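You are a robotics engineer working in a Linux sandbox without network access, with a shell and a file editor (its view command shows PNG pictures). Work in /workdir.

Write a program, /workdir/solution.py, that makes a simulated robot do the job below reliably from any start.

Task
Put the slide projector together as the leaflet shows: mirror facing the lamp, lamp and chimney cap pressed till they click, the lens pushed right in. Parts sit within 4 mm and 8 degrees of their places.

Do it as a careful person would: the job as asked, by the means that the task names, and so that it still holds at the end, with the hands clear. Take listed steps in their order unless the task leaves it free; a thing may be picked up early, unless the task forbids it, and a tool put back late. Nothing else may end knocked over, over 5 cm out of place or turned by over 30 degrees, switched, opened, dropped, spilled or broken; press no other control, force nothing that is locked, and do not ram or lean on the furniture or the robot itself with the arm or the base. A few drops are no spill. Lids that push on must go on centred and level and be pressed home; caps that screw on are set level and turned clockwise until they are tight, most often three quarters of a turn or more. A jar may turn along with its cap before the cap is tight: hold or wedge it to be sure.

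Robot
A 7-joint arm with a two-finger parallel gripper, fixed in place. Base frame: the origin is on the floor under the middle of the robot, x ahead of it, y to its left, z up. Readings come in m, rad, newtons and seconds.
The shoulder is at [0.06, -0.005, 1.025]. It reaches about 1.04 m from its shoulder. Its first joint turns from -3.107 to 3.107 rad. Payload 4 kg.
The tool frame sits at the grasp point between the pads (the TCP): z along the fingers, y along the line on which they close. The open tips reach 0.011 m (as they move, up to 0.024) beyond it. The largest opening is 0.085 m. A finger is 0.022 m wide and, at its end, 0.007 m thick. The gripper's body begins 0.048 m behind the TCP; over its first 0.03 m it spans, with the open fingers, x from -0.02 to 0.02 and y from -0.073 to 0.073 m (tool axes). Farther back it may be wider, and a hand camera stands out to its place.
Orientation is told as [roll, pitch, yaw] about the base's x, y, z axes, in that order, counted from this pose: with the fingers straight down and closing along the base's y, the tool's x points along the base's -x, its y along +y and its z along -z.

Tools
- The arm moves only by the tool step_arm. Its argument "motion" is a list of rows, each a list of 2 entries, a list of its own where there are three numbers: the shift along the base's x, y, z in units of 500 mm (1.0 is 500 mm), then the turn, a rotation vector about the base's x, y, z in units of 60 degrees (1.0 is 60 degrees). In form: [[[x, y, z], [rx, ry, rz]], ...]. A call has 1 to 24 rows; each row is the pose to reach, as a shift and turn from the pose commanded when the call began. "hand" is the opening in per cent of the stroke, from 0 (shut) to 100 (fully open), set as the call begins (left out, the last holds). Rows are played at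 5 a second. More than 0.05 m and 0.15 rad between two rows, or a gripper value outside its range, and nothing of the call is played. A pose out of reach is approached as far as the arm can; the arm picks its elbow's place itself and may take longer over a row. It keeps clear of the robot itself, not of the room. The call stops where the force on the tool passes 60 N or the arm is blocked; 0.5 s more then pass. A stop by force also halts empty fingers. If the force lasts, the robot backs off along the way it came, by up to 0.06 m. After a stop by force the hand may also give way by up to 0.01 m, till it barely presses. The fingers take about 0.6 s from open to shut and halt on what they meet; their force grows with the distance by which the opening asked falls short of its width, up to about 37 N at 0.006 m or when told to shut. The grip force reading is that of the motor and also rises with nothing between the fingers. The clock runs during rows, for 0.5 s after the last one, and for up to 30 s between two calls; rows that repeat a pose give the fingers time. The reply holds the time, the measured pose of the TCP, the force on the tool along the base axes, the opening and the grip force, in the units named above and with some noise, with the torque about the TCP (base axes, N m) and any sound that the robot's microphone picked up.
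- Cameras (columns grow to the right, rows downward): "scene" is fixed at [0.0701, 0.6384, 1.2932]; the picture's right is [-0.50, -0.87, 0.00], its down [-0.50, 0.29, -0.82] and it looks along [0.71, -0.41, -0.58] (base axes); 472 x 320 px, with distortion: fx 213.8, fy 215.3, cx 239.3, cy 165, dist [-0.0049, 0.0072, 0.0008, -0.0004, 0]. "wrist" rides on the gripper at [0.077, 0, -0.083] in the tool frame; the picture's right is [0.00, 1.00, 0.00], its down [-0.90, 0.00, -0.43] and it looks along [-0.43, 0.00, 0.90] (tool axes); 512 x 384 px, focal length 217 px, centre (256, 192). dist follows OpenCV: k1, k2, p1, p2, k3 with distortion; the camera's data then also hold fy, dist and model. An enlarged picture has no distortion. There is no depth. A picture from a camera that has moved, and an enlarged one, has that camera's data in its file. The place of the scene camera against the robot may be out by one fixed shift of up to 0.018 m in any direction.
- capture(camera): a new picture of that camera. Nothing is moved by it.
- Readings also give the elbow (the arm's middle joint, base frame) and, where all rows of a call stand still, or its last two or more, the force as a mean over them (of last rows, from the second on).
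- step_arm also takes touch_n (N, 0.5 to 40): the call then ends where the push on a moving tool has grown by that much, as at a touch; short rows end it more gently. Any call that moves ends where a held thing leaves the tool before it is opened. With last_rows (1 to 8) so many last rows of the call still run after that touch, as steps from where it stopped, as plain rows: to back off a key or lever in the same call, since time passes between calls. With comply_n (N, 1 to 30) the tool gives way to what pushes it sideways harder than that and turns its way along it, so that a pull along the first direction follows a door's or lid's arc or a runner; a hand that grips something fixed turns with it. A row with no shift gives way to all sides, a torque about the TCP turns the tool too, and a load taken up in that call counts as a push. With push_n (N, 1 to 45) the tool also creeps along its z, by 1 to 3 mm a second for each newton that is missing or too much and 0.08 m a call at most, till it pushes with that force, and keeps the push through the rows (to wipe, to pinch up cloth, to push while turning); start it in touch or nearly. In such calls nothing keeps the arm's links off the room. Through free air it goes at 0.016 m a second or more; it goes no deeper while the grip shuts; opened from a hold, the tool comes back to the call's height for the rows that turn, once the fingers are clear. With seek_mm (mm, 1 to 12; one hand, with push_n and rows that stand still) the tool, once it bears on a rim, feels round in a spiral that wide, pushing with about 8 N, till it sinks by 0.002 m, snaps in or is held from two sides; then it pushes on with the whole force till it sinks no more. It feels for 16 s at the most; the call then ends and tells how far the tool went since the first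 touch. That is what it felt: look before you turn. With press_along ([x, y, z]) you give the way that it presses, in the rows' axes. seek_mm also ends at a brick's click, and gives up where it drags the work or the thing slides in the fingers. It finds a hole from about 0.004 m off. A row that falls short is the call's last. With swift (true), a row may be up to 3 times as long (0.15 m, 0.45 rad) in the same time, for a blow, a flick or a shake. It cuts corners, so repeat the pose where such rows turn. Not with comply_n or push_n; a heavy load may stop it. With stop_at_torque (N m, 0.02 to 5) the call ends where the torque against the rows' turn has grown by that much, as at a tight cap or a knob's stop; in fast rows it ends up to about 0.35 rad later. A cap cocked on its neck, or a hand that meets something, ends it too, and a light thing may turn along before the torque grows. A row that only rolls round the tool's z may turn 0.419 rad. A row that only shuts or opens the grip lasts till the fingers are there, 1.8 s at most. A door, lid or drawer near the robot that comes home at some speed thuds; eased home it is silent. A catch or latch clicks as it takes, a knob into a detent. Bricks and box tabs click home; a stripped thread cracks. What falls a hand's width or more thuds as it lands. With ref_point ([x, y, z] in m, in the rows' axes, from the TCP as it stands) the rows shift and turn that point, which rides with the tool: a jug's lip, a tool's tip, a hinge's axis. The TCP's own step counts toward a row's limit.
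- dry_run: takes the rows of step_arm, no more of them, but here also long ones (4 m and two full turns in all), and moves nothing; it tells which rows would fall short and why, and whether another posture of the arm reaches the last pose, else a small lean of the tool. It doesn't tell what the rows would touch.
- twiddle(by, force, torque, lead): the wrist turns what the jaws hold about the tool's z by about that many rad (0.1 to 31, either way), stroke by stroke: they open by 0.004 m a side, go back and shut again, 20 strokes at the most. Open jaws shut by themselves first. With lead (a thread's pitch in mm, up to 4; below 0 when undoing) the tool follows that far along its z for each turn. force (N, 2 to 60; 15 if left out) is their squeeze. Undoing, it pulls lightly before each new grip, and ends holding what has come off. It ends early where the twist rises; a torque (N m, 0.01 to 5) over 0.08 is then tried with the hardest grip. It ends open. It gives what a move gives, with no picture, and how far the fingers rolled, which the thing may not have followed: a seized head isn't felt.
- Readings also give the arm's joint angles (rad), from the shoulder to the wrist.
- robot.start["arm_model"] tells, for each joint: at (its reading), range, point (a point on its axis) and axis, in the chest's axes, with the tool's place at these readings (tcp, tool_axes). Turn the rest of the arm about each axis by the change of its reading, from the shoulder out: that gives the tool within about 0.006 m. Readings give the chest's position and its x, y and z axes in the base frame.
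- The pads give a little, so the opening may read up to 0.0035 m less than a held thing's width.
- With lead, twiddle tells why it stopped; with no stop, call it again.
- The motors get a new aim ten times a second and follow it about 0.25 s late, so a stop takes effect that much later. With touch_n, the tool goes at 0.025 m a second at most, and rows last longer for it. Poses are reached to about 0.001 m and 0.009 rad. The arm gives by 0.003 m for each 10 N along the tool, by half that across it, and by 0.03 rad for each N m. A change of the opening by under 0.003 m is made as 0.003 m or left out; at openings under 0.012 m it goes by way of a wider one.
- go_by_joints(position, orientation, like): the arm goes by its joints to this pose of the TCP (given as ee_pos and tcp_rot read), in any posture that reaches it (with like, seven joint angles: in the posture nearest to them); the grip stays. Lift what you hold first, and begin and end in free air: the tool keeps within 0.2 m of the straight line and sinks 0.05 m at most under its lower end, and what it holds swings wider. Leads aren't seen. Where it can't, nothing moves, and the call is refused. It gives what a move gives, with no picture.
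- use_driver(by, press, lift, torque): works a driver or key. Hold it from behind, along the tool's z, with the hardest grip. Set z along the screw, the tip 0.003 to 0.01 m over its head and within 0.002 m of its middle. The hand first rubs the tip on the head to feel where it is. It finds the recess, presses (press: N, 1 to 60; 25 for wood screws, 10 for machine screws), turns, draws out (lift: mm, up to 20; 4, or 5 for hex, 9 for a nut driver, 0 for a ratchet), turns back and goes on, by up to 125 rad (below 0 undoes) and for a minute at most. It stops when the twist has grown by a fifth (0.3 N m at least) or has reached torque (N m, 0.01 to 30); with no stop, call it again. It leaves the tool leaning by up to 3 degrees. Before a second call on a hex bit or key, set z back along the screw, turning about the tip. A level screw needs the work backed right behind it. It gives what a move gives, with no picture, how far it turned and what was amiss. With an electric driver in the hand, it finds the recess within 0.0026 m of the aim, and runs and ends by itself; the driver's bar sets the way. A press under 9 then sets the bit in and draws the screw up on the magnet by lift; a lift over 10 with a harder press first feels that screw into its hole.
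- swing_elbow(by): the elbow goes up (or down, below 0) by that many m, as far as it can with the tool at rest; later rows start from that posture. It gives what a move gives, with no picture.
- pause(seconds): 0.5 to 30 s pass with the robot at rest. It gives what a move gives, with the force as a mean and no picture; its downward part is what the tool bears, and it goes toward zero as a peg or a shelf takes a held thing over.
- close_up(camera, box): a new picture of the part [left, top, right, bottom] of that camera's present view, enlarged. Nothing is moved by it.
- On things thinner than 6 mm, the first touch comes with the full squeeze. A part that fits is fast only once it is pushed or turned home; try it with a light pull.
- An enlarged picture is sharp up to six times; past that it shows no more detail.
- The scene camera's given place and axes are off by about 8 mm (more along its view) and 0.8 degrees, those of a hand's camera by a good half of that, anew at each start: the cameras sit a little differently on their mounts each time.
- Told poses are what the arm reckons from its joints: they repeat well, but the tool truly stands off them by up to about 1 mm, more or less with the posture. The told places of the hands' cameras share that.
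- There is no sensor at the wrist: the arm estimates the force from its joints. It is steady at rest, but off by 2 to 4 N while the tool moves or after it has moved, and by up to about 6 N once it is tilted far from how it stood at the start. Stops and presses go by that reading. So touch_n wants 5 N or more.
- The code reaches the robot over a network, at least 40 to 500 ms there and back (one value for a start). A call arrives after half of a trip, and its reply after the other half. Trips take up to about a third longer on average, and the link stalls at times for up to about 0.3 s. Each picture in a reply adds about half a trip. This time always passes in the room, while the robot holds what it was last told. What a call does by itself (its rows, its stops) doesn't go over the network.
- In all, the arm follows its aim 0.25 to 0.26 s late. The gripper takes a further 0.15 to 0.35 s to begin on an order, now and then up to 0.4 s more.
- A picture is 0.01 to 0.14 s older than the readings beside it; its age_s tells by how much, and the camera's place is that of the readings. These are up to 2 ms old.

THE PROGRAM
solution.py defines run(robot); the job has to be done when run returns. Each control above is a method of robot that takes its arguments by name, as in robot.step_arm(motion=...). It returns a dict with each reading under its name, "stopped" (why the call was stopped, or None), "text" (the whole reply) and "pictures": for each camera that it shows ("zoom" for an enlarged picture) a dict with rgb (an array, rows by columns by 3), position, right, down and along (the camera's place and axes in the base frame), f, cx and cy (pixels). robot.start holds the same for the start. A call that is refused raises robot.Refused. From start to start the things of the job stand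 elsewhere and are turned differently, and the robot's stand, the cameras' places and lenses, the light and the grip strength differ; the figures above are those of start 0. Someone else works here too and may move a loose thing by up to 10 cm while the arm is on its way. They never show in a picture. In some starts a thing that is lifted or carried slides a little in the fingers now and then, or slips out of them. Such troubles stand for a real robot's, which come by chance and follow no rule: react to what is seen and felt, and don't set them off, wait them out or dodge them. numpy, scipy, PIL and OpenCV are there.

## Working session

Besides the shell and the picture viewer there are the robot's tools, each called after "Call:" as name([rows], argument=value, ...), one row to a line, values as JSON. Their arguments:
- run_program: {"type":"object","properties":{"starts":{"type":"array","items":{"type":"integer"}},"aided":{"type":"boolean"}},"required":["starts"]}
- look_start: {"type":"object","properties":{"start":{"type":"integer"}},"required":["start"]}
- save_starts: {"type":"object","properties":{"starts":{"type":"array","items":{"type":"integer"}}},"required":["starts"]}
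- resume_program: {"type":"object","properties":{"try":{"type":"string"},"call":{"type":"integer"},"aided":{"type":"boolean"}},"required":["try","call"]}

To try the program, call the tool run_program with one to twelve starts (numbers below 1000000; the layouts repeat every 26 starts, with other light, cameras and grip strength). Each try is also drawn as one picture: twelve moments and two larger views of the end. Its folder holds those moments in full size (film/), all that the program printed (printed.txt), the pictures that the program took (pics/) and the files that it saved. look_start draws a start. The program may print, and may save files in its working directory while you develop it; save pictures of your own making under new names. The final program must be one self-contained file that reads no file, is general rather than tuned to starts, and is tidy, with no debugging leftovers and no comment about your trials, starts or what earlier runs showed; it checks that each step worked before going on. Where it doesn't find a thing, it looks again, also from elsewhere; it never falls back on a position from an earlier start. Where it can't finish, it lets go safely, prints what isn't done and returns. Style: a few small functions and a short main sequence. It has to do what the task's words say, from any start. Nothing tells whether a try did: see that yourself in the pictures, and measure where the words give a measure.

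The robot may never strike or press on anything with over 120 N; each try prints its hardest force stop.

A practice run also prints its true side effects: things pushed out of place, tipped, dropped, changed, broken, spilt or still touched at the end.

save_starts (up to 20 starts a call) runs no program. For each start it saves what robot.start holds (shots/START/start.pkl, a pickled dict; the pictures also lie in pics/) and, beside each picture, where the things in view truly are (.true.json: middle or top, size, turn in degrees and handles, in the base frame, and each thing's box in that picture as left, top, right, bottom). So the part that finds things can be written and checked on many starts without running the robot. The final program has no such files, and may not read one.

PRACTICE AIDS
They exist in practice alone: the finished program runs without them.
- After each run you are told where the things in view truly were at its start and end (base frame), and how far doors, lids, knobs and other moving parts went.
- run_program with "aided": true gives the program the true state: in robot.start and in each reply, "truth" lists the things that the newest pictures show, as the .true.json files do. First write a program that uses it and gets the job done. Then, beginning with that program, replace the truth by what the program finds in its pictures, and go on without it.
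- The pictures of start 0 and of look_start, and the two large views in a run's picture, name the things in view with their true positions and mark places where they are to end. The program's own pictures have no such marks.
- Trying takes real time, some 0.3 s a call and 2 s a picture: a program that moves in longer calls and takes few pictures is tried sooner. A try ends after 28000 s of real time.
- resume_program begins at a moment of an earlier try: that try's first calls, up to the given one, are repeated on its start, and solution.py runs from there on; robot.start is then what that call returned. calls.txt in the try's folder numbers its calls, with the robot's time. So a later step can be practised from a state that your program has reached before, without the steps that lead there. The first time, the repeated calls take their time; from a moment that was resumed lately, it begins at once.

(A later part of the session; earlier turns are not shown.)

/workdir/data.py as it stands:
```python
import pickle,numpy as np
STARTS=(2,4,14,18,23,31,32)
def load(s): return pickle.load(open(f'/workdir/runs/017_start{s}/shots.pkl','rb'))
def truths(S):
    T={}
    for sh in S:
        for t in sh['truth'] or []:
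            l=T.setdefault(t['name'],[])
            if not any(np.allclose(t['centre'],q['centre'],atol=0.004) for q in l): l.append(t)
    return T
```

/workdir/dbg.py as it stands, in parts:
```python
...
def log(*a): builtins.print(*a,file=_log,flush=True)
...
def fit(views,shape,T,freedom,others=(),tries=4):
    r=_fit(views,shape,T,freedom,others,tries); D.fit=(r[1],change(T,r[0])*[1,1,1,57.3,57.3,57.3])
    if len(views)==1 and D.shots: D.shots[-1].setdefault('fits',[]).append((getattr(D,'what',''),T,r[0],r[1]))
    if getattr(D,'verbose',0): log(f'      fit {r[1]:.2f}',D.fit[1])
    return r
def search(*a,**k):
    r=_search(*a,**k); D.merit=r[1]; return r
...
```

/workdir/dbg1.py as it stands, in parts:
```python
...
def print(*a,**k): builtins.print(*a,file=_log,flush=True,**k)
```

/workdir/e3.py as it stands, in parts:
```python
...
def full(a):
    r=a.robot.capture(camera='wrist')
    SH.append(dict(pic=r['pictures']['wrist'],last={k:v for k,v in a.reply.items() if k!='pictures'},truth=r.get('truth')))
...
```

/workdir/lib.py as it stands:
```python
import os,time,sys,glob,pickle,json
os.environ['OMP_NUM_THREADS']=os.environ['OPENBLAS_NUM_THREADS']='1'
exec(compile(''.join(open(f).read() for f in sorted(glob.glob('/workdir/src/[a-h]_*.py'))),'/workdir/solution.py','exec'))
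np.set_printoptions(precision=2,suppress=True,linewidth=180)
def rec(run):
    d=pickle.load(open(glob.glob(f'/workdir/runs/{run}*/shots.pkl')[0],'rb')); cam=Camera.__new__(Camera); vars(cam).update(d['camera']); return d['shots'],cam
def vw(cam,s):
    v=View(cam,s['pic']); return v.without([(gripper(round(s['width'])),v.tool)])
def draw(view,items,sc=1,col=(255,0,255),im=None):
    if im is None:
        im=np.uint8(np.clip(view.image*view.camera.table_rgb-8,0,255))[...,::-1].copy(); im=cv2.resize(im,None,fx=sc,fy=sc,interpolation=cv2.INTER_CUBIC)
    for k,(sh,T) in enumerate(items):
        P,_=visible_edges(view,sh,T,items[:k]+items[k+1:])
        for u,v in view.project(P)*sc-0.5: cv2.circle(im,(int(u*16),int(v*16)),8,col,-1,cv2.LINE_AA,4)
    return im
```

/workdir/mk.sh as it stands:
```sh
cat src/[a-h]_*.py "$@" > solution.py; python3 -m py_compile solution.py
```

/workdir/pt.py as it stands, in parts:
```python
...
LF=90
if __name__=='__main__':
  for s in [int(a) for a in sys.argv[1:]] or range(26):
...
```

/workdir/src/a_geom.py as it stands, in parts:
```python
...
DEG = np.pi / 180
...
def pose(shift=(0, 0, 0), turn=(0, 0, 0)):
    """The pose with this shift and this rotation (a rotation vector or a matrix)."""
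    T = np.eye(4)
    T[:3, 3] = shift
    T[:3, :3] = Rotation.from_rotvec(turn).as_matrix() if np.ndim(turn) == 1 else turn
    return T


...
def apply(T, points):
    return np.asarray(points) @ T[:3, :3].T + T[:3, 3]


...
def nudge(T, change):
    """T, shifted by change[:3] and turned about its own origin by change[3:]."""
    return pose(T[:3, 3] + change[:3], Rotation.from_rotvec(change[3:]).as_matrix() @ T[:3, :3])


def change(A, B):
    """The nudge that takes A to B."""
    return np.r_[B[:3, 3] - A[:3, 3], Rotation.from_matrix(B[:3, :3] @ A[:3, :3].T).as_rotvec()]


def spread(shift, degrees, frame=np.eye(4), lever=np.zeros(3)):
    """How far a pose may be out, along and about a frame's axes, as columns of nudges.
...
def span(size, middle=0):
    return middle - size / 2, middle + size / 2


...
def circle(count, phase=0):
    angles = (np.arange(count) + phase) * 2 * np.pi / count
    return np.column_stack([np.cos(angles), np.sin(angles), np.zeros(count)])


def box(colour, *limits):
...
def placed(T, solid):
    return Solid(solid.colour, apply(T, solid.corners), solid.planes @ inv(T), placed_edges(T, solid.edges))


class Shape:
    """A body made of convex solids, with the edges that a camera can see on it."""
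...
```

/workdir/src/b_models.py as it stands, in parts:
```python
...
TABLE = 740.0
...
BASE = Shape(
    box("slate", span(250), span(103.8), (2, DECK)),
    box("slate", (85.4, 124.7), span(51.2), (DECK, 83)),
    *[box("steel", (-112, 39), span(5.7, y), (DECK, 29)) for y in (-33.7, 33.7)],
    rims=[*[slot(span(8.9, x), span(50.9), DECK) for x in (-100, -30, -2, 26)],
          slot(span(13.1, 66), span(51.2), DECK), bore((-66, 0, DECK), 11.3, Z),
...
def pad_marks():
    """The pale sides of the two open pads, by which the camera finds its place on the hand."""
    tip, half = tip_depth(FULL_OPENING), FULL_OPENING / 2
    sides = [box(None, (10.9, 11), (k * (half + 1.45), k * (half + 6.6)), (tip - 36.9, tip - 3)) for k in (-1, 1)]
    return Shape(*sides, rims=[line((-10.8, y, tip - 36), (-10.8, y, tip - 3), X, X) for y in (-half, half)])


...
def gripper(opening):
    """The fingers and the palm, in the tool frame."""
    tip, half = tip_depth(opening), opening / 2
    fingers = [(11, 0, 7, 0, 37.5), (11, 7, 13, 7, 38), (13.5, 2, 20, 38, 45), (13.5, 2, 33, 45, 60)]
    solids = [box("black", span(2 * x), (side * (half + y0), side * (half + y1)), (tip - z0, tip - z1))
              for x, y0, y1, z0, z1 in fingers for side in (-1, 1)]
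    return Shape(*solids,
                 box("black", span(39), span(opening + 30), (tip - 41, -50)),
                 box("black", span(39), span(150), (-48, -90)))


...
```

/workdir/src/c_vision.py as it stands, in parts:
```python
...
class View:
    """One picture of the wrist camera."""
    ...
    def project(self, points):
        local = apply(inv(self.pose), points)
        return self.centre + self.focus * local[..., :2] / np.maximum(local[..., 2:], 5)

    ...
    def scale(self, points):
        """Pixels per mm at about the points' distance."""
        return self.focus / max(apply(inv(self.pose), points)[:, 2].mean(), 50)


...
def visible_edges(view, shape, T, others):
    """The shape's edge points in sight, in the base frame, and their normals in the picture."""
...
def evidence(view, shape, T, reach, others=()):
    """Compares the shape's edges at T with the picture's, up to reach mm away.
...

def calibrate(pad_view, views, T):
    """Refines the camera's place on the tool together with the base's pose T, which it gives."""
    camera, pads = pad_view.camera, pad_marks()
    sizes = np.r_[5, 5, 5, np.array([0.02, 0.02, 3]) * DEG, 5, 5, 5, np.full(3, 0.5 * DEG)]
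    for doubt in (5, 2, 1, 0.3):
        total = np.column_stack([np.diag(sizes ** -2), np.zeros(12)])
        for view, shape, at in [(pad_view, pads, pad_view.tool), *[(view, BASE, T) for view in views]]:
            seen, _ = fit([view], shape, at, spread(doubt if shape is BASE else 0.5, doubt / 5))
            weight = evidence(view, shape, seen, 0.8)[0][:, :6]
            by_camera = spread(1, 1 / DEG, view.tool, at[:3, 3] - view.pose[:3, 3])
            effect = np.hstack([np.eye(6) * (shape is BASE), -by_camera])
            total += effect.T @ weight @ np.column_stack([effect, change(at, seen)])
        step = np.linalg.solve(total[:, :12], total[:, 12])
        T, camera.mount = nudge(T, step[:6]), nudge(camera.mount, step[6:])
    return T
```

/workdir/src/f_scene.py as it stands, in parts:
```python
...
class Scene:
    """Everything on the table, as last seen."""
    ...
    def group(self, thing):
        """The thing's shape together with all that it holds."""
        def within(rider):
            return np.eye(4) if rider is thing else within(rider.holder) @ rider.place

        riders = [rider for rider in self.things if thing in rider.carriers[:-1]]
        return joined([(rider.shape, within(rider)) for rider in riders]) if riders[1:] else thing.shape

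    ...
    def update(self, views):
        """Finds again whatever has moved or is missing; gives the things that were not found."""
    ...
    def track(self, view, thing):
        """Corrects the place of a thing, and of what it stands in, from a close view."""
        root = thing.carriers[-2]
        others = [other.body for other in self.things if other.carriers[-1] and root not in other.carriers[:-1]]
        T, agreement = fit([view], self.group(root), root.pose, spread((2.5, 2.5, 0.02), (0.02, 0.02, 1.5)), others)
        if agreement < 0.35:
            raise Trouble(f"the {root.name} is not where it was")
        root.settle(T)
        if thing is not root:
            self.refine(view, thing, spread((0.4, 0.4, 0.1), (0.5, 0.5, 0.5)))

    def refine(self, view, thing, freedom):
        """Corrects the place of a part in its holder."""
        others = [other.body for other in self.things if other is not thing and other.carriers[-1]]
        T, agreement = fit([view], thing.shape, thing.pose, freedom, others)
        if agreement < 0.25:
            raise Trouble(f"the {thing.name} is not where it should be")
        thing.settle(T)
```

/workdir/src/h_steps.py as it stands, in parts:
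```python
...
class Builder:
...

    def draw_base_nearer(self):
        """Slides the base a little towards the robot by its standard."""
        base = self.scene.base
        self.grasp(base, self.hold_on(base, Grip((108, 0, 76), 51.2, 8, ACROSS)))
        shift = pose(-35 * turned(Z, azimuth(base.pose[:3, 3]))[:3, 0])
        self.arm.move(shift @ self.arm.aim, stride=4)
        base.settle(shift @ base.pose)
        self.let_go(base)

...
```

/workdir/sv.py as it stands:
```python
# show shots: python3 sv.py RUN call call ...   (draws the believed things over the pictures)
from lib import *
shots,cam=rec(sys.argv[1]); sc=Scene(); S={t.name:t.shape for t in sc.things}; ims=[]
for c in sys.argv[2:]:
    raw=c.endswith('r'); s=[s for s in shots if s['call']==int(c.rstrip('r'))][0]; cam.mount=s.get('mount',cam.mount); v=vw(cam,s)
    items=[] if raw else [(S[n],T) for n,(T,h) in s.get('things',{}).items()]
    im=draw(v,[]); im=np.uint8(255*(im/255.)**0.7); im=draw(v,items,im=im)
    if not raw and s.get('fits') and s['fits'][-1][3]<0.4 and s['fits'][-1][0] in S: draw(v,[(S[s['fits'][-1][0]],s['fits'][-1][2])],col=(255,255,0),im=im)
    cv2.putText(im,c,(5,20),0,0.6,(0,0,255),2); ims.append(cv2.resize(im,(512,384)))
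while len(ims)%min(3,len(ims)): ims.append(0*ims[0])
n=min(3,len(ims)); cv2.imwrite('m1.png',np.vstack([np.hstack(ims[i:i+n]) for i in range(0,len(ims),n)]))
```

```bash
cd /workdir; cat > ed.py <<'EOF'
def sub(f,a,b):
    f=f if '.' in f else __import__('glob').glob(f'src/{f}_*.py')[0]
    s=open(f).read(); assert s.count(a)==1,(f,s.count(a),a); open(f,'w').write(s.replace(a,b))
def between(f,a,b,new):
    f=f if '.' in f else __import__('glob').glob(f'src/{f}_*.py')[0]
    s=open(f).read(); i=s.index(a); j=s.index(b,i+1) if b else len(s); open(f,'w').write(s[:i]+new+s[j:])
EOF
python3 - <<'EOF'
from ed import *
sub('b','''    return Shape(*solids,
                 box("black", span(39), span(opening + 30), (tip - 41, -50)),
                 box("black", span(39), span(150), (-48, -90)))''','''    link, spread_by = box("black", span(39), span(14), (0, 64)), np.arcsin((half - 5.7) / 57.5)
    links = [placed(pose((0, side * 12.7, -78), -side * spread_by * X), link) for side in (-1, 1)]
    return Shape(*solids, *links, box("black", span(39), span(150), (-48, -90)))''')
between('c','def calibrate',None,'''def calibrate(pad_view, views, T):
    """Refines the camera's place on the tool together with the base's pose T, which it gives."""
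    camera, pads = pad_view.camera, pad_marks()
    sizes = np.r_[5, 5, 0.2, np.array([0.02, 0.02, 3]) * DEG, 5, 5, 5, np.full(3, 0.5 * DEG)]
    for doubt in (5, 2, 1, 0.3):
        total = np.column_stack([np.diag(sizes ** -2), np.zeros(12)])
        total[2, 12] = (TABLE - T[2, 3]) * total[2, 2]
        for view, shape, at in [(pad_view, pads, pad_view.tool), *[(view, BASE, T) for view in views]]:
            seen, _ = fit([view], shape, at, spread(doubt if shape is BASE else 0.7, doubt / 5))
            weight = evidence(view, shape, seen, 0.8)[0][:, :6]
            weight = weight @ inv(np.eye(6) + spread(0.3, 0.05) ** 2 @ weight)
            by_camera = spread(1, 1 / DEG, view.tool, at[:3, 3] - view.pose[:3, 3])
            effect = np.hstack([np.eye(6) * (shape is BASE), -by_camera])
            total += effect.T @ weight @ np.column_stack([effect, change(at, seen)])
        step = np.linalg.solve(total[:, :12], total[:, 12])
        T, camera.mount = nudge(T, step[:6]), nudge(camera.mount, step[6:])
    return T
''')
sub('f','agreement < 0.35','agreement < 0.2')
sub('f','agreement < 0.25','agreement < 0.1')
EOF
python3 vt.py 2>&1 | grep 'cal'; sh mk.sh dbg.py
```

```text
   cal [ 4.76  1.08 -2.75  0.04 -0.15 -0.21] [-0.45 -0.98 -0.05] [0.64 0.42 0.57] 3.0
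   cal [-5.83  1.41 -8.15 -0.02 -0.42 -0.49] [-0.14  0.97 -0.06] [0.67 0.62 0.62] 2.8
   cal [ 1.8   3.73 -7.95 -0.04 -0.57  0.16] [1.42 0.54 0.06] [0.66 0.71 0.74] 2.9
   cal [ 0.09  3.17 -2.48  0.1   0.52 -0.09] [-1.13  0.21 -0.11] [0.51 0.58 0.51] 3.1
   cal [-0.34 -2.03  0.09  0.07 -0.03  0.76] [-0.39 -0.09 -0.09] [0.69 0.72 0.78] 3.1
   cal [-3.46  1.56  2.42  0.09  0.47 -0.36] [ 0.05 -1.31  0.01] [0.57 0.62 0.63] 3.0
   cal [-6.54 -0.3   7.43  0.07  0.2  -0.04] [-0.01 -1.53 -0.02] [0.71 0.5  0.71] 2.9
```

Call:
run_program(starts=[12], aided=true)

```text
start 12: the program ran to its end; ended at 371 s after 178 calls; force stops 0; side effects: none; picture: runs/022_start12/film.png
truly, at the start (base frame, m): projector base middle [0.57, -0.029, 0.782], turned -56.0 degrees; lamp mirror middle [0.482, 0.277, 0.779], turned -86.0 degrees; condenser lens middle [0.48, 0.315, 0.779], turned -86.0 degrees; heat filter middle [0.487, 0.201, 0.779], turned -86.0 degrees; condenser lens middle [0.484, 0.239, 0.779], turned -86.0 degrees; lamp hood middle [0.722, 0.288, 0.785], turned 125.0 degrees; slide carrier middle [0.516, -0.248, 0.773], turned -107.0 degrees; mountain slide middle [0.513, -0.294, 0.769], turned -107.0 degrees; mountain slide middle [0.502, -0.331, 0.769], turned -107.0 degrees; projection lens middle [0.484, -0.385, 0.781], turned -107.0 degrees; projector lamp middle [0.587, 0.318, 0.753], turned 13.0 degrees; chimney cap middle [0.684, -0.234, 0.751], turned 123.0 degrees; slide block middle [0.504, -0.322, 0.754], turned -107.0 degrees
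truly, at the end (base frame, m): projector base middle [0.57, -0.03, 0.782], turned -56.0 degrees; lamp hood middle [0.55, 0.0, 0.809], turned -56.0 degrees; slide carrier middle [0.516, -0.248, 0.773], turned -107.0 degrees; mountain slide middle [0.513, -0.294, 0.769], turned -107.0 degrees; mountain slide middle [0.502, -0.331, 0.769], turned -107.0 degrees; projection lens middle [0.484, -0.385, 0.781], turned -107.0 degrees; chimney cap middle [0.533, 0.024, 0.858], turned 8.0 degrees; optics block middle [0.484, 0.243, 0.75], turned -86.0 degrees; slide block middle [0.504, -0.322, 0.754], turned -107.0 degrees; projector leaflet middle [0.955, 0.015, 0.873], turned -91.0 degrees
CRASH ^^^^^
  File "solution.py", line 1315, in g
    t=time.process_time(); r=f(self,*a,**k)
                             ~^^^^^^^^^^^^^
  File "solution.py", line 1265, in install
    raise Trouble(f"there is no way to hold the {part.name}")
<run_path>.Trouble: there is no way to hold the slide carrier
```

```bash
cd /workdir; cat > lg.sh <<'EOF'
# sh lg.sh RUN [from-pattern] [lines]
awk -v p="${2:-mount}" '$0~p{f=1} f' runs/$1*/log.txt | grep -v '^  File\|^    [a-z_~^ ]*[~^]\|^    t=time\|pic$' | sed 's/ J \[[^]]*\]//; s/  */ /g' | cut -c1-${4:-190} | head -${3:-120}
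EOF
sh lg.sh 022
```

```text
 mount [-5.9 -0.3 5.2 2.3 -0.6 -6.2] [569.3 -28.5 740. ]
== lamp (46s real)
 plan lamp True (25, 0.0, array([ 0.9, -0. , -0.5]), 'base', np.float64(2.17)) 0.2s
 pick
 #19 58.1s 2 hand=45.7 [547. -27.7 901. ] [ 10. 2. -103.] F [-1.1 0.5 0.3] w 39.6
 #20 61.4s 11 [579.6 339.4 874.4] [ -0. -30. -70.] F [-1. 0.1 0.2] w 39.6
 fit 0.34 [-4.4 -0.4 0. -0. -0. -4.8]
 seen lamp err [-1.3 1.2 -0.3] yaw 179.2 tilt 90.0/90 0.1s
 #22 63.9s 3 [580.7 338.7 797.4] [ -0. -30. -74.] F [-2.2 0.4 0.1] w 39.6
 fit 0.41 [-0.7 0.7 0. -0. -0. -1.1]
 seen lamp err [-1.4 2.1 -0.3] yaw 178.4 tilt 90.0/90 0.1s
 #24 67.1s 3 touch_n=10 [580.8 340.4 767.2] [ -0. -30. -75.] F [-0.8 0.7 1.2] w 39.6
 #25 68.8s 2 hand=0.0 [580.9 340.6 767.6] [ -0. -30. -75.] F [-0.5 0.8 1.5] w 24.7
 #26 70.8s 5 [580.6 340.4 791.7] [ -0. -30. -75.] F [ 0. 1. -1.9] w 24.7
 fit 0.25 [-0.3 -0.1 -0.8 -0. 0.1 -0.1]
 seen lamp err [-1.4 2. 0.1] yaw 166.1 tilt 89.9/90 0.1s
 /pick 
 put
 #28 76.5s 18 [533. 9.7 905.7] [ 1. 60. -85.] F [-0.4 0. -1.4] w 24.7
 #29 80.0s swing_elbow by=0.2 [533.2 10.1 906. ] [ 1. 60. -85.] F [-1.4 -0.8 0. ] w 24.7 out of reach, approached as far as the arm can: row 1
 fit 0.60 [ 0.6 -0.1 0. 0. 0. -0.4]
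 seen base err [-0.2 0.4 0.5] yaw 0.2 tilt 0.1/0 0.1s
 fit 0.36 [-0.4 -0.6 -0.1 -0. 0.3 0.1]
 seen lamp err [-0.4 0. 1.9] yaw 179.8 tilt 0.1/0 0.1s
 #31 82.5s 3 [534.1 10.8 829. ] [ 1. 60. -85.] F [-0.6 0.8 0. ] w 24.7
 fit 0.71 [ 0.3 -0.2 0. 0. 0. 0.1]
 seen base err [0.1 0.2 0.5] yaw 0.3 tilt 0.1/0 0.1s
 fit 0.39 [ 0.3 -2.6 -1.3 -5.9 -0.4 -0.1]
 seen lamp err [-0.4 0.8 0.4] yaw -179.7 tilt 5.9/0 0.1s
 #33 84.9s 2 touch_n=8 [534.2 7. 823.3] [ 2. 66. -84.] F [-1.3 1.3 -1. ] w 24.7
 insert
 #34 86.5s 2 touch_n=7 [534.7 7.1 820. ] [ 2. 66. -84.] F [-1.1 1.9 0.1] w 24.7 stopped in row 1: the force on the tool changed by as much as was asked; the commanded pose now lies on the ro
 #35 92.6s 2 push_n=10 seek_mm=5 [534.9 8.6 804.7] [ 0. 66. -84.] F [-0.4 0.5 1.1] w 24.7 the tool went since the first touch: [0.0002, 0.0018, -0.0147] heard: snap stopped in row 2: it sank
 /insert [ 1. -0.1 0.5]
 #36 94.3s 2 hand=45.4 [535. 8.2 804.7] [ 0. 66. -84.] F [-0.1 -0.4 1.2] w 38.9
 #37 96.1s 4 [535.2 8.5 840.3] [ 0. 66. -84.] F [-0.7 0.2 -0.6] w 38.9
 /put 
 inspect
 fit 0.37 [ 0.5 -0.1 0. 0. 0. 0.3]
 seen base err [0.6 1. 0.5] yaw 0.6 tilt 0.1/0 0.1s
 fit 0.39 [ 0. -0.3 -1.1 0.1 -0.3 -0. ]
 seen lamp err [-0.3 0.9 -1.2] yaw -178.0 tilt 0.1/0 0.1s
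 /inspect 
 INSTALLED lamp [ 0.7 -1.2 0.2] True
== mirror (92s real)
 plan mirror True (49.3, 0.0, array([ 0., 0., -1.]), 'base', np.float64(0.0)) 0.1s
 pick
 #39 99.5s 2 hand=74.2 [535.2 8.5 839.9] [ 0. 66. -84.] F [-0.7 0.2 -0.6] w 63.6
 #40 104.1s 17 [507.4 146.1 871.3] [ -32. -2. -178.] F [ 0.6 -1.7 -0.1] w 63.6
 #41 108.4s 17 [481.6 277.2 867.1] [-0. 0. 94.] F [-0.3 -0.7 0.7] w 63.6
 #42 110.8s swing_elbow by=0.2 [481.4 277.5 867.2] [-0. -0. 94.] F [ 0.5 -1.3 -0.4] w 63.6 out of reach, approached as far as the arm can: row 1
 fit 0.55 [ 0.3 0.3 -0. 0. -0. -0.1]
 fit 0.67 [-0. -0.1 -0. -0. -0. 0. ]
 seen mirror err [-0.8 0.3 0.2] yaw -0.2 tilt 0.1/0 0.0s
 seen mirror err [-0.8 0.3 0.2] yaw -0.2 tilt 0.1/0 0.2s
 #44 113.1s 2 [481.8 277.4 849.5] [-0. -0. 94.] F [-0.6 -0.6 1.4] w 63.6
 fit 0.59 [ 0. 0.3 -0. 0. -0. 0. ]
 fit 0.67 [ 0. -0.1 -0. -0. -0. -0. ]
 seen mirror err [-0.7 0.6 0.2] yaw -0.2 tilt 0.1/0 0.0s
 seen mirror err [-0.7 0.6 0.2] yaw -0.2 tilt 0.1/0 0.2s
 #46 116.3s 3 touch_n=10 [481.8 277.4 820. ] [-0. -0. 94.] F [0.8 0.5 2.1] w 63.6
 #47 118.6s 2 hand=0.0 [481.9 277.5 820.5] [-0. -0. 94.] F [0.6 0.4 1.7] w 49.9
 #48 120.6s 5 [481.9 277.7 844.3] [-0. -0. 94.] F [-0.1 -0.2 -2.1] w 49.9
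 fit 0.71 [-0.8 0.4 -0.7 -0.3 0.4 0.3]
 seen mirror err [-0.5 0.4 -0.6] yaw -0.2 tilt 0.3/0 0.1s
 /pick 
 put
 #50 124.8s 11 [514.8 52.8 926.4] [ -1. -0. 124.] F [-0.4 0.1 -1.2] w 49.9
 fit 0.57 [-0.6 -0.1 -0. -0. 0. -0.2]
 seen base err [-0.1 0.9 0.5] yaw 0.5 tilt 0.1/0 0.2s
 fit 0.69 [-0.4 0.6 -0. 0.4 0.2 -0. ]
 seen mirror err [-0.9 0.8 -0.5] yaw 0.2 tilt 0.7/1 0.1s
 #52 127.6s 3 [513.9 52.9 854.1] [ -1. -0. 124.] F [-0.3 -0.6 0.4] w 49.9
 fit 0.50 [ 0.1 0. 0. 0. 0. -0. ]
 seen base err [0. 1. 0.5] yaw 0.4 tilt 0.1/0 0.2s
 fit 0.63 [ 0.8 -0.4 0.6 -0.7 -0.8 -0.1]
 seen mirror err [-0.4 0.9 -1.3] yaw -0.0 tilt 1.0/1 0.1s
 #54 130.2s 2 touch_n=8 [515. 53. 844.1] [ -0. -1. 124.] F [-0.3 0.3 0.2] w 49.9
 insert
 #55 132.3s 2 touch_n=7 [515. 52.9 824.6] [ -0. -1. 124.] F [0.8 0.9 4.1] w 49.9
 /insert [0.9 0.2 0.1]
 #56 134.5s 2 hand=74.9 [515. 52.8 824.5] [ -0. -1. 124.] F [1. 0.9 0.8] w 63.6
 #57 136.2s 4 [515. 52.7 858. ] [ -0. -1. 124.] F [-0.6 -0.7 -1.3] w 63.6
 /put 
 inspect
 fit 0.52 [0. 0.1 0. 0. 0. 0.1]
 seen base err [0.1 1.1 0.5] yaw 0.5 tilt 0.1/0 0.2s
 fit 0.61 [-0. -0.3 -0.8 -0.3 -0.2 -0.2]
 seen mirror err [-1.1 1. -1.5] yaw 0.3 tilt 0.5/0 0.1s
 /inspect 
 INSTALLED mirror [ 0.7 -0.6 0.5] False
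== rear condenser (125s real)
 plan rear condenser True (49.3, 0.0, array([ 0., 0., -1.]), 'base', np.float64(0.0)) 0.0s
 pick
 #59 138.7s 2 hand=74.2 [514.8 52.6 857.8] [ -0. -1. 124.] F [-0.6 -0.6 -1.2] w 63.6
 #60 141.4s 8 [479.3 316. 867.1] [-0. 0. 94.] F [-0.9 -0.4 -0.6] w 64.1
 fit 0.52 [ 0.2 -0.3 -0. 0. -0. 0. ]
 fit 0.53 [-0. -0. -0. 0. -0.1 -0. ]
 seen rear condenser err [-1.1 0.3 0.2] yaw -0.2 tilt 0.0/0 0.0s
 seen rear condenser err [-1.1 0.3 0.2] yaw -0.2 tilt 0.0/0 0.1s
 #62 143.7s 2 [479.2 314.9 850.5] [-0. 0. 94.] F [ 0.1 -0.9 -1.4] w 64.1
 fit 0.53 [-0.3 0.3 -0. -0. -0. -0. ]
 fit 0.56 [-0. -0.1 -0. 0. 0. -0. ]
 seen rear condenser err [-1.3 0.5 0.2] yaw -0.3 tilt 0.0/0 0.0s
 seen rear condenser err [-1.3 0.5 0.2] yaw -0.3 tilt 0.0/0 0.1s
 #64 146.9s 3 touch_n=10 [478.7 315.3 820.2] [-0. 0. 94.] F [ 0.5 -1.2 1.7] w 63.6
 #65 149.2s 2 hand=0.0 [478.9 315.4 820.6] [ 0. 0. 94.] F [ 0.6 -1.2 4.2] w 49.9
 #66 151.2s 5 [479.4 315.6 844. ] [-0. 0. 94.] F [-1.8 -0.3 -1. ] w 49.9
 fit 0.61 [-0.9 0.1 -0.6 -0.3 0.4 0.3]
 seen rear condenser err [-1.2 0.9 -0.7] yaw 0.1 tilt 0.5/0 0.1s
 /pick 
 put
 #68 156.0s 14 [553.2 -4.6 925.5] [ -1. 0. 124.] F [-0.6 -1. -0.8] w 49.9
 fit 0.71 [-0.2 0. -0. -0. -0. -0.1]
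 seen base err [-0.2 1.1 0.5] yaw 0.5 tilt 0.1/0 0.2s
 fit 0.67 [-0. 1.4 -0.1 0.5 -0.2 -0.3]
 seen rear condenser err [-1.2 0.7 -0.3] yaw -0.0 tilt 0.7/1 0.1s
 #70 158.6s 3 [554. -5.3 854.7] [ -0. 0. 124.] F [-0.3 -0.5 -0.6] w 49.9
 fit 0.57 [-0. 0.1 0. 0. 0. -0. ]
 seen base err [-0.2 1.3 0.5] yaw 0.4 tilt 0.1/0 0.2s
```

```bash
cd /workdir; cat > cl.py <<'EOF'
# compact log: python3 cl.py RUNGLOB [from] [to]
import sys,glob,re
for f in sorted(glob.glob(f'runs/{sys.argv[1]}*/log.txt')):
    print('#####',f.split('/')[1]); o=''; on=len(sys.argv)<3; ins=False
    for l in open(f):
        l=l.strip(); w=l.split()
        if len(sys.argv)>2 and sys.argv[2] in l: on=True
        if on and len(sys.argv)>3 and sys.argv[3] in l: break
        if not on or not w: continue
        if l.startswith('=='): print(o); o=l.split('(')[0][3:].strip()[:11]+':'
        elif w[0]=='fit': o+=' '+w[1][2:]; v=[float(x) for x in re.findall(r'-?\d+\.\d*',l)[1:]]; m=max(map(abs,v[:3])); a=max(map(abs,v[3:])); o+=f'({m:.0f},{a:.0f}°)' if m>2.5 or a>2.5 else ''
        elif w[0] in('pick','put','press','pinch','inspect','recover','survey','draw_base_nearer'): o+=' |'+w[0]; ins=w[0] in('press','pinch')
        elif w[0]=='insert': o+=' |ins'; ins=True
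        elif w[0]=='/insert': ins=False; o+=' ='+re.sub(' +',' ',l[8:])
        elif w[0]=='plan' and 'base' not in l and 'hood' not in l and 'carrier' not in l: o+=' PLAN'+('-' if 'None' in l else '>')
        elif w[0][0]=='#' and w[1]!='pic':
            t=''
            if ins: t=''.join(re.findall(r'(?:touch_n|push_n|seek_mm|hand)=[\d.]+',l)).replace('touch_n=','t').replace('push_n=','p').replace('seek_mm=','s').replace('.0','')
            if 'stopped' in l: t+='!'
            m=re.search(r'heard: (\w+)',l)
            if m: t+='*'+m.group(1)
            if ins and t: t+='@'+re.findall(r'\[([^]]*)\]',l)[0].split()[2]
            if t: o+=' '+(w[0] if not ins else '')+t
        elif w[0]=='INSTALLED': o+=' OK'+re.sub(' +',' ',l[l.index('['):]).replace(' False','').replace(' True','c')
        elif w[0]=='!!': o+='\n   '+l+'\n   '
        elif w[0]=='find': o+=' f:'+''.join(x[:4] for x in w[1:3] if not x.isdigit())+('+' if 'True' in l else '-')+re.search(r'(True|False) (\S+)',l).group(2)[2:]
        elif 'Error' in l or w[0]=='end': o+='\n'+l
    print(o)
EOF
python3 cl.py 022; sh lg.sh 022 '== hood' 60 | grep -v 'fit' | cut -c1-150 | sed -n '14,50p'
```

```text
##### 022_start12
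 |survey f:leaf+32 f:base+26 66 70 67 f:base+37 f:slidbloc+30 f:optibloc+27 f:hood+45 f:lamp+20 f:chimcap+27
lamp: |pick 34(4,5°) 41 25 |put 60 36 71 39(3,6°) |ins t7!@820. p10s5!*snap@804.7 =[ 1. -0.1 0.5] |inspect 37 39 OK[ 0.7 -1.2 0.2]c
mirror: |pick 55 67 59 67 71 |put 57 69 50 63 |ins t7@824.6 =[0.9 0.2 0.1] |inspect 52 61 OK[ 0.7 -0.6 0.5]
rear conden: |pick 52 53 53 56 61 |put 71 67 57 58 |ins t7@824.7 =[0.2 0.2 0.2] |inspect 56 43 OK[0.3 0.1 0.4]
front conde: |pick 49 47 53 53 52 |put 64 62 52 54(4,0°) |ins t7!@830.8 p10@830.5 p20@830.4 p30@828.5 =[ 3.7 -0.3 0.7] |inspect 49 40 |press hand=0@846.9 56 t6!@842.9 p10@842.9 |inspect 55 42 OK[2. 1.1 2.4]
heat filter: |pick 50 57 56 58 53 |put 56 60 49 55 |ins t7!@835. p10@832.7 p20@824.6 =[1.4 0.2 0.3] |inspect 51 50 OK[ 1.4 -0.1 0.2]
hood: |pick 49 47 59 |put 71 51 71 53 |ins t7!@859.2 p10@859. p20@858.8 =[0.9 1.7 0.3] |inspect 38 41 |press hand=0@883.6 29 t6!@858.2 p10@858.1 |inspect 40 57 OK[1. 0.7 1.1]
chimney cap: |pick 31 42 29 |put 38 53 26 45 56 29 |ins t7!@878.8 p10@878.5 p20*snap@876.8 =[0.8 0.6 0. ] |inspect 42 73 42 OK[ 0.6 -0.6 0.3]c
slide carri:
   !! TROUBLE there is no way to hold the slide carrier
   
end 371s real, cpu 42
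 put
 #135 280.4s 18 [492. 107.3 958.5] [ 0. 0. 156.] F [-0.4 0.5 -3.2] w 40.3
 #136 284.8s 17 [534.3 29.7 937.6] [ 1. 14. 50.] F [-0.3 -1. -2.1] w 40.3
 #137 286.3s swing_elbow by=0.2 [534.2 29.7 937.9] [ 1. 14. 50.] F [ 0.1 -0.9 -2.9] w 40.3 out of reach, approached as far as the arm can: row 1
 seen base err [0. 1.1 0.5] yaw 0.5 tilt 0.1/0 0.2s
 seen hood err [-1.2 -1.5 1.9] yaw -0.8 tilt 1.0/1 0.1s
 #139 288.8s 2 [535.8 29.7 922.9] [ 0. 13. 50.] F [ 1.2 -0.9 -1.4] w 40.3
 seen base err [-0.1 1.4 0.5] yaw 0.5 tilt 0.1/0 0.2s
 seen hood err [-0.9 -0.5 1.6] yaw -0.2 tilt 0.2/2 0.1s
 #141 293.2s 3 touch_n=8 [535.5 29.9 866.8] [ 0. 13. 50.] F [0.5 0. 0.8] w 40.3
 insert
 #142 295.0s 2 touch_n=7 [535.7 28.9 859.2] [ 0. 13. 50.] F [ 0. 0.1 -1.3] w 40.3 stopped in row 2: the force on the tool changed by as much as was as
 #143 297.5s 8 push_n=10 [536.2 28.9 859. ] [ 0. 13. 50.] F [-3.2 0. 7.2] w 40.3
 #144 300.1s 8 push_n=20 [536.5 28.9 858.8] [ 0. 13. 50.] F [-5.7 -0.1 18.8] w 40.3
 /insert [0.9 1.7 0.3]
 #145 302.4s 2 hand=63.7 [536.4 29. 858.8] [ 0. 13. 50.] F [-0.2 0.2 0.9] w 54.0
 #146 304.1s 4 [535.7 29.2 883.7] [ 0. 13. 50.] F [-0.4 -0.6 -1.5] w 54.0
 /put 
 inspect
 seen base err [-0.2 1.7 0.5] yaw 0.6 tilt 0.1/0 0.2s
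 seen hood err [-1.6 -0.2 2.2] yaw -0.4 tilt 1.6/0 0.1s
 /inspect 
 press
 #148 307.6s 2 hand=0.0 [535.6 29.2 883.6] [ 0. 13. 50.] F [-0.4 -0.6 -1.5] w 0.0
 #149 311.1s 11 [544.7 10.4 883.3] [ 6. 1. 129.] F [0. 0.2 0.2] w 0.0
 #150 314.2s 11 [551.4 -7. 882.8] [ 0. 1. -160.] F [-0.8 -0.2 0.2] w 0.0
 seen base err [1.2 0.5 0.5] yaw -0.3 tilt 0.1/0 0.2s
 #152 316.6s 2 [553. -7.6 870.6] [ 0. 1. -161.] F [-0.3 0. 0.6] w 0.0
 #153 318.5s 2 touch_n=6 [553.6 -7.5 858.2] [ 0. 1. -161.] F [-0.9 -0.4 1. ] w 0.0 stopped in row 1: the force on the tool changed by as much as was a
 #154 321.1s 8 push_n=10.0 [553.8 -7.8 858.1] [ 0. 1. -161.] F [-3.4 -0.7 9.5] w 0.0
 #155 323.0s 5 [552.9 -8. 892.8] [ 0. 1. -161.] F [ 0.5 0.1 -1.4] w 0.0
 /press [1.2 0.3 1.5]
 inspect
 seen base err [0.7 2.3 0.5] yaw 0.1 tilt 0.1/0 0.2s
 seen hood err [-0.2 0.6 0.3] yaw -0.4 tilt 1.1/0 0.1s
```

```bash
cd /workdir; sh lg.sh 022 '== front' 45 | cut -c1-130 | sed -n '15,42p'; grep -n 'pic' runs/022*/log.txt | awk '{print $2}' | tr '\n' ' '
```

```text
 #82 177.6s 3 touch_n=10 [483.5 240.3 820.3] [ 0. 0. 94.] F [-0.7 0.4 0.9] w 64.1
 #83 179.8s 2 hand=0.0 [483.6 240.4 820.7] [ 0. 0. 94.] F [-1.1 0.3 3.4] w 49.9
 #84 181.8s 5 [483.8 239.8 844.5] [ 0. 0. 94.] F [-1.2 0.1 -1.8] w 49.9
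 fit 0.52 [-0.6 -1.1 -0.5 -0.4 0.3 -0.1]
 seen front condenser err [-0.6 -0.2 -0.1] yaw -0.4 tilt 0.6/0 0.1s
 /pick 
 put
 #86 186.4s 13 [584.7 -49.9 925.8] [ -1. -0. 124.] F [-1.1 0. -0.6] w 49.9
 fit 0.64 [-0.2 -0.2 -0. -0. -0. -0.1]
 seen base err [-0.2 1.1 0.5] yaw 0.4 tilt 0.1/0 0.2s
 fit 0.62 [-0.7 1.6 -0.1 0.6 0.2 0.1]
 seen front condenser err [-0.6 0.9 -0.9] yaw 0.2 tilt 0.8/1 0.1s
 #88 189.0s 3 [584.4 -50.6 855.1] [ -1. 0. 124.] F [ 0. -0.7 -0.9] w 49.9
 fit 0.52 [ 0.1 0.5 0. -0. 0. -0. ]
 seen base err [-0.1 1.6 0.5] yaw 0.4 tilt 0.1/0 0.2s
 fit 0.54 [ 0.8 -1.5 -4. -0. 0.2 0.4]
 seen front condenser err [ 0.2 -0.7 1.4] yaw 0.7 tilt 0.3/1 0.1s
 #90 191.5s 2 touch_n=8 [584.5 -48.5 848.8] [ -1. 0. 124.] F [ 1.6 -0.3 0.5] w 49.9
 insert
 #91 193.7s 2 touch_n=7 [584.4 -48.7 830.8] [ -0. 1. 124.] F [ 0.3 -1.7 0.8] w 49.9 stopped in row 2: the force on the tool change
 #92 196.2s 8 push_n=10 [585. -49.4 830.5] [ -0. 1. 124.] F [-2.9 -0.8 11.5] w 49.9
 #93 198.8s 8 push_n=20 [585.2 -49.8 830.4] [ -0. 1. 124.] F [-5.1 -1.2 20. ] w 49.9
 #94 201.3s 8 push_n=30 [586. -50.9 828.5] [ -1. 1. 124.] F [-7. -4. 29.5] w 49.9
 /insert [ 3.7 -0.3 0.7]
 #95 204.0s 2 hand=74.9 [586.3 -51.2 828.5] [ -0. 1. 124.] F [-0.3 -1.3 -0.3] w 64.1
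 #96 205.8s 4 [584.1 -48.4 846.7] [ -0. 1. 124.] F [0.2 0. 0.1] w 64.1
 /put 
 inspect
#5 #7 #9 #11 #12 #14 #16 #18 pick #21 #23 #27 /pick #30 #32 #38 pick #43 #45 #49 /pick #51 #53 #58 pick #61 #63 #67 /pick #69 #71 #76 pick #79 #81 #85 /pick #87 #89 #97 #100 #105 pick #108 #110 #114 /pick #116 #118 #125 pick #128 #130 #134 /pick #138 #140 #147 #151 #156 pick #159 #161 #165 /pick #169 #171 #178 
```

```bash
cd /workdir; python3 - <<'EOF'
from lib import *
shots,cam=rec('022')
for s in shots[5:32]:
    v=View(cam,s['pic']); print(s['call'],(change(s['tool'],v.tool)*[1,1,1,57,57,57]).round(1),end=' | ')
print(shots[8]['pic'].keys(),[s['pic'].get('age_s') for s in shots[:20]])
EOF
python3 sv.py 022 32 87 89 97 140 171
```

```text
14 [-0.5 -0.2 -0.2 -0.1  0.2 -0. ] | 16 [-0.5  0.3  0.3 -0.1  0.  -0. ] | 18 [-0.7  0.5  0.1  0.1 -0.  -0. ] | 21 [ 0.1 -0.2 -0.2  0.1 -0.1  0. ] | 23 [-0.9  0.7 -0.4 -0.   0.1  0.1] | 27 [-0.8  0.6 -0.5  0.1  0.1  0.1] | 30 [-0.7  0.1 -0.1  0.1 -0.1 -0.1] | 32 [-0.4 -0.1 -0.2  0.1 -0.1 -0.1] | 38 [-0.7 -0.3 -0.3  0.1 -0.1 -0. ] | 43 [-0.5 -0.4  0.1 -0.1  0.1  0. ] | 45 [-0.7  0.2  0.5  0.   0.   0.1] | 49 [-0.5  0.1  0.  -0.   0.1  0.1] | 51 [-0.5  0.  -0.2 -0.1  0.1 -0. ] | 53 [-0.3  0.3  0.8 -0.1  0.   0. ] | 58 [-0.7 -0.   0.1 -0.1  0.1 -0.1] | 61 [-0.4 -0.5  0.  -0.1  0.1  0.1] | 63 [-0.5  0.1 -0.1 -0.1  0.1  0.1] | 67 [-0.7  0.1 -0.2 -0.1  0.1  0.1] | 69 [-0.3  0.3  0.1 -0.1  0.   0. ] | 71 [-0.4  0.2  0.3 -0.1  0.1  0. ] | 76 [-0.   0.   0.  -0.1  0.   0. ] | 79 [-0.6 -0.3  0.1 -0.   0.2  0. ] | 81 [-0.3  0.5  0.5 -0.   0.1  0. ] | 85 [-0.7  0.  -0.3 -0.1  0.   0.1] | 87 [-0.5  0.3  0.4 -0.1 -0.   0. ] | 89 [-0.2  0.2  0.  -0.1  0.1  0. ] | 97 [-0.2 -0.  -0.  -0.1  0.   0.1] | dict_keys(['position', 'right', 'down', 'along', 'f', 'cx', 'cy',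 'age_s', 'rgb']) [0.026, 0.037, 0.043, 0.034, 0.016, 0.017, 0.024, 0.021, 0.043, 0.04, 0.042, 0.017, 0.031, 0.025, 0.046, 0.019, 0.037, 0.028, 0.033, 0.022]
```

View /workdir/m1.png

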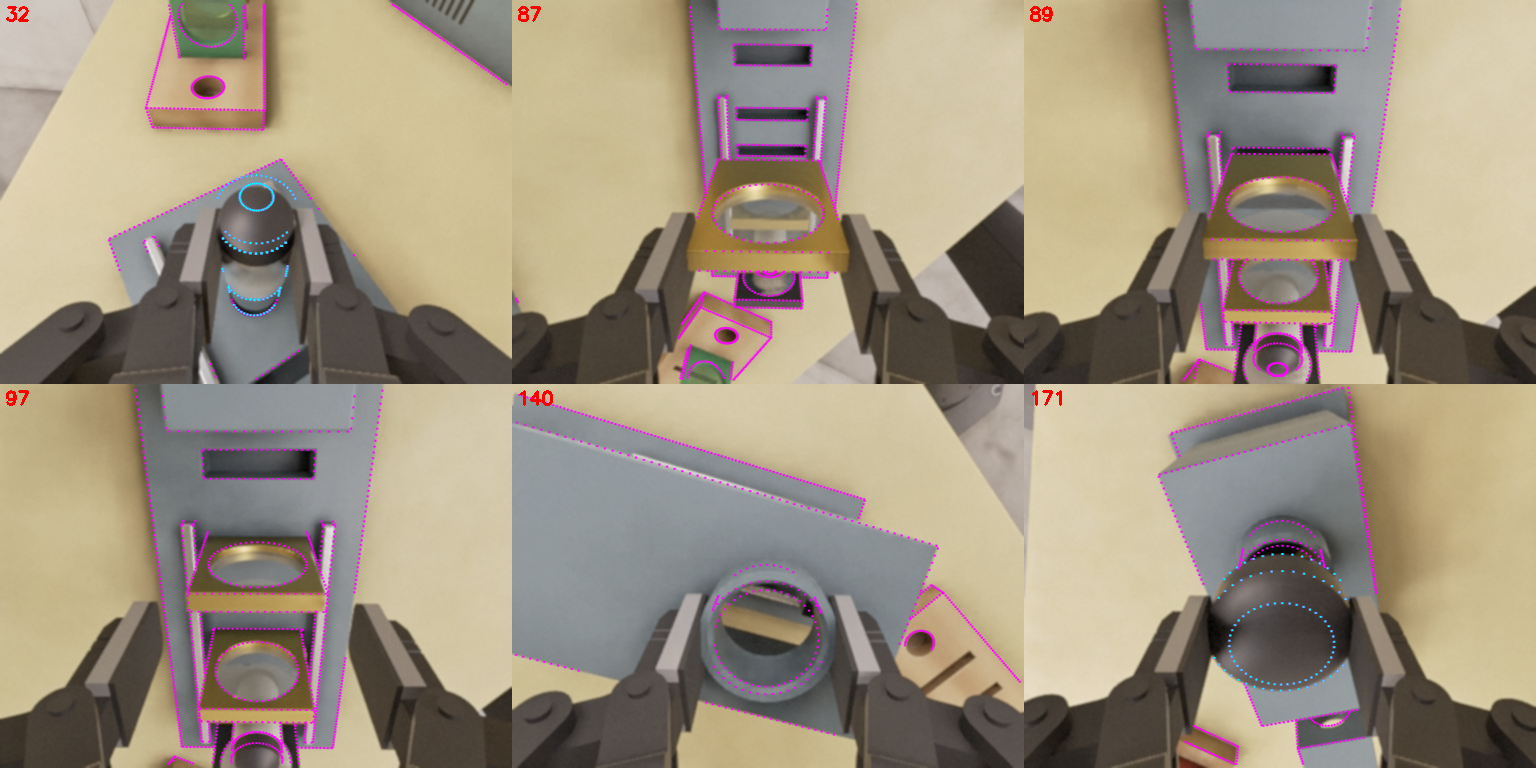

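```bash
cd /workdir; cat > cr.py <<'EOF'
# crops: python3 cr.py RUN name:call ...
from lib import *
def crops(run,specs,shapes={},half=None,refit=False,n=4):
    shots,cam=rec(run); sc=Scene(); S={t.name:t.shape for t in sc.things}; S.update(shapes); ims=[]
    for sp in specs:
        name,c,*pt=sp.split(':'); s=[s for s in shots if s['call']==int(c)][0]; cam.mount=s.get('mount',cam.mount); v=vw(cam,s)
        name=[k for k in S if name in k][0]; T=s['things'][name][0]; oth=[(S[k],x[0]) for k,x in s['things'].items() if k!=name]
        if refit: T,a=fit([v],S[name],T,refit(T),oth); print(sp,round(a,2),change(s['things'][name][0],T)*[1,1,1,57,57,57])
        P=apply(T,eval(pt[0]) if pt else S[name].middle); u=v.project(P); h=(half or 0.6*norm(S[name].high-S[name].low))*v.scale(P[None]); k=190/h
        im=np.uint8(255*(np.clip(s['pic']['rgb'][...,::-1]/255.,0,1))**0.55)
        im=cv2.warpAffine(im,np.array([[k,0,190-k*(u[0]-.5)],[0,k,190-k*(u[1]-.5)]]),(380,380),flags=cv2.INTER_CUBIC)
        for q in (v.project(visible_edges(v,S[name],T,oth)[0])-u)*k+190: cv2.circle(im,(int(q[0]*16),int(q[1]*16)),12,(255,0,255),-1,cv2.LINE_AA,4)
        cv2.putText(im,sp,(5,20),0,0.5,(0,0,255),1); ims.append(im)
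    n=min(n,len(ims))
    while len(ims)%n: ims.append(0*ims[0])
    cv2.imwrite('m1.png',np.vstack([np.hstack(ims[i:i+n]) for i in range(0,len(ims),n)]))
if __name__=='__main__': crops(sys.argv[1],sys.argv[2:],half=42)
EOF
python3 cr.py 022 lamp:21 lamp:23 lamp:38 lamp:53 cap:159 cap:161 cap:178 'hood:128:(-29.6,0,80)'
```

```text
(no output)
```

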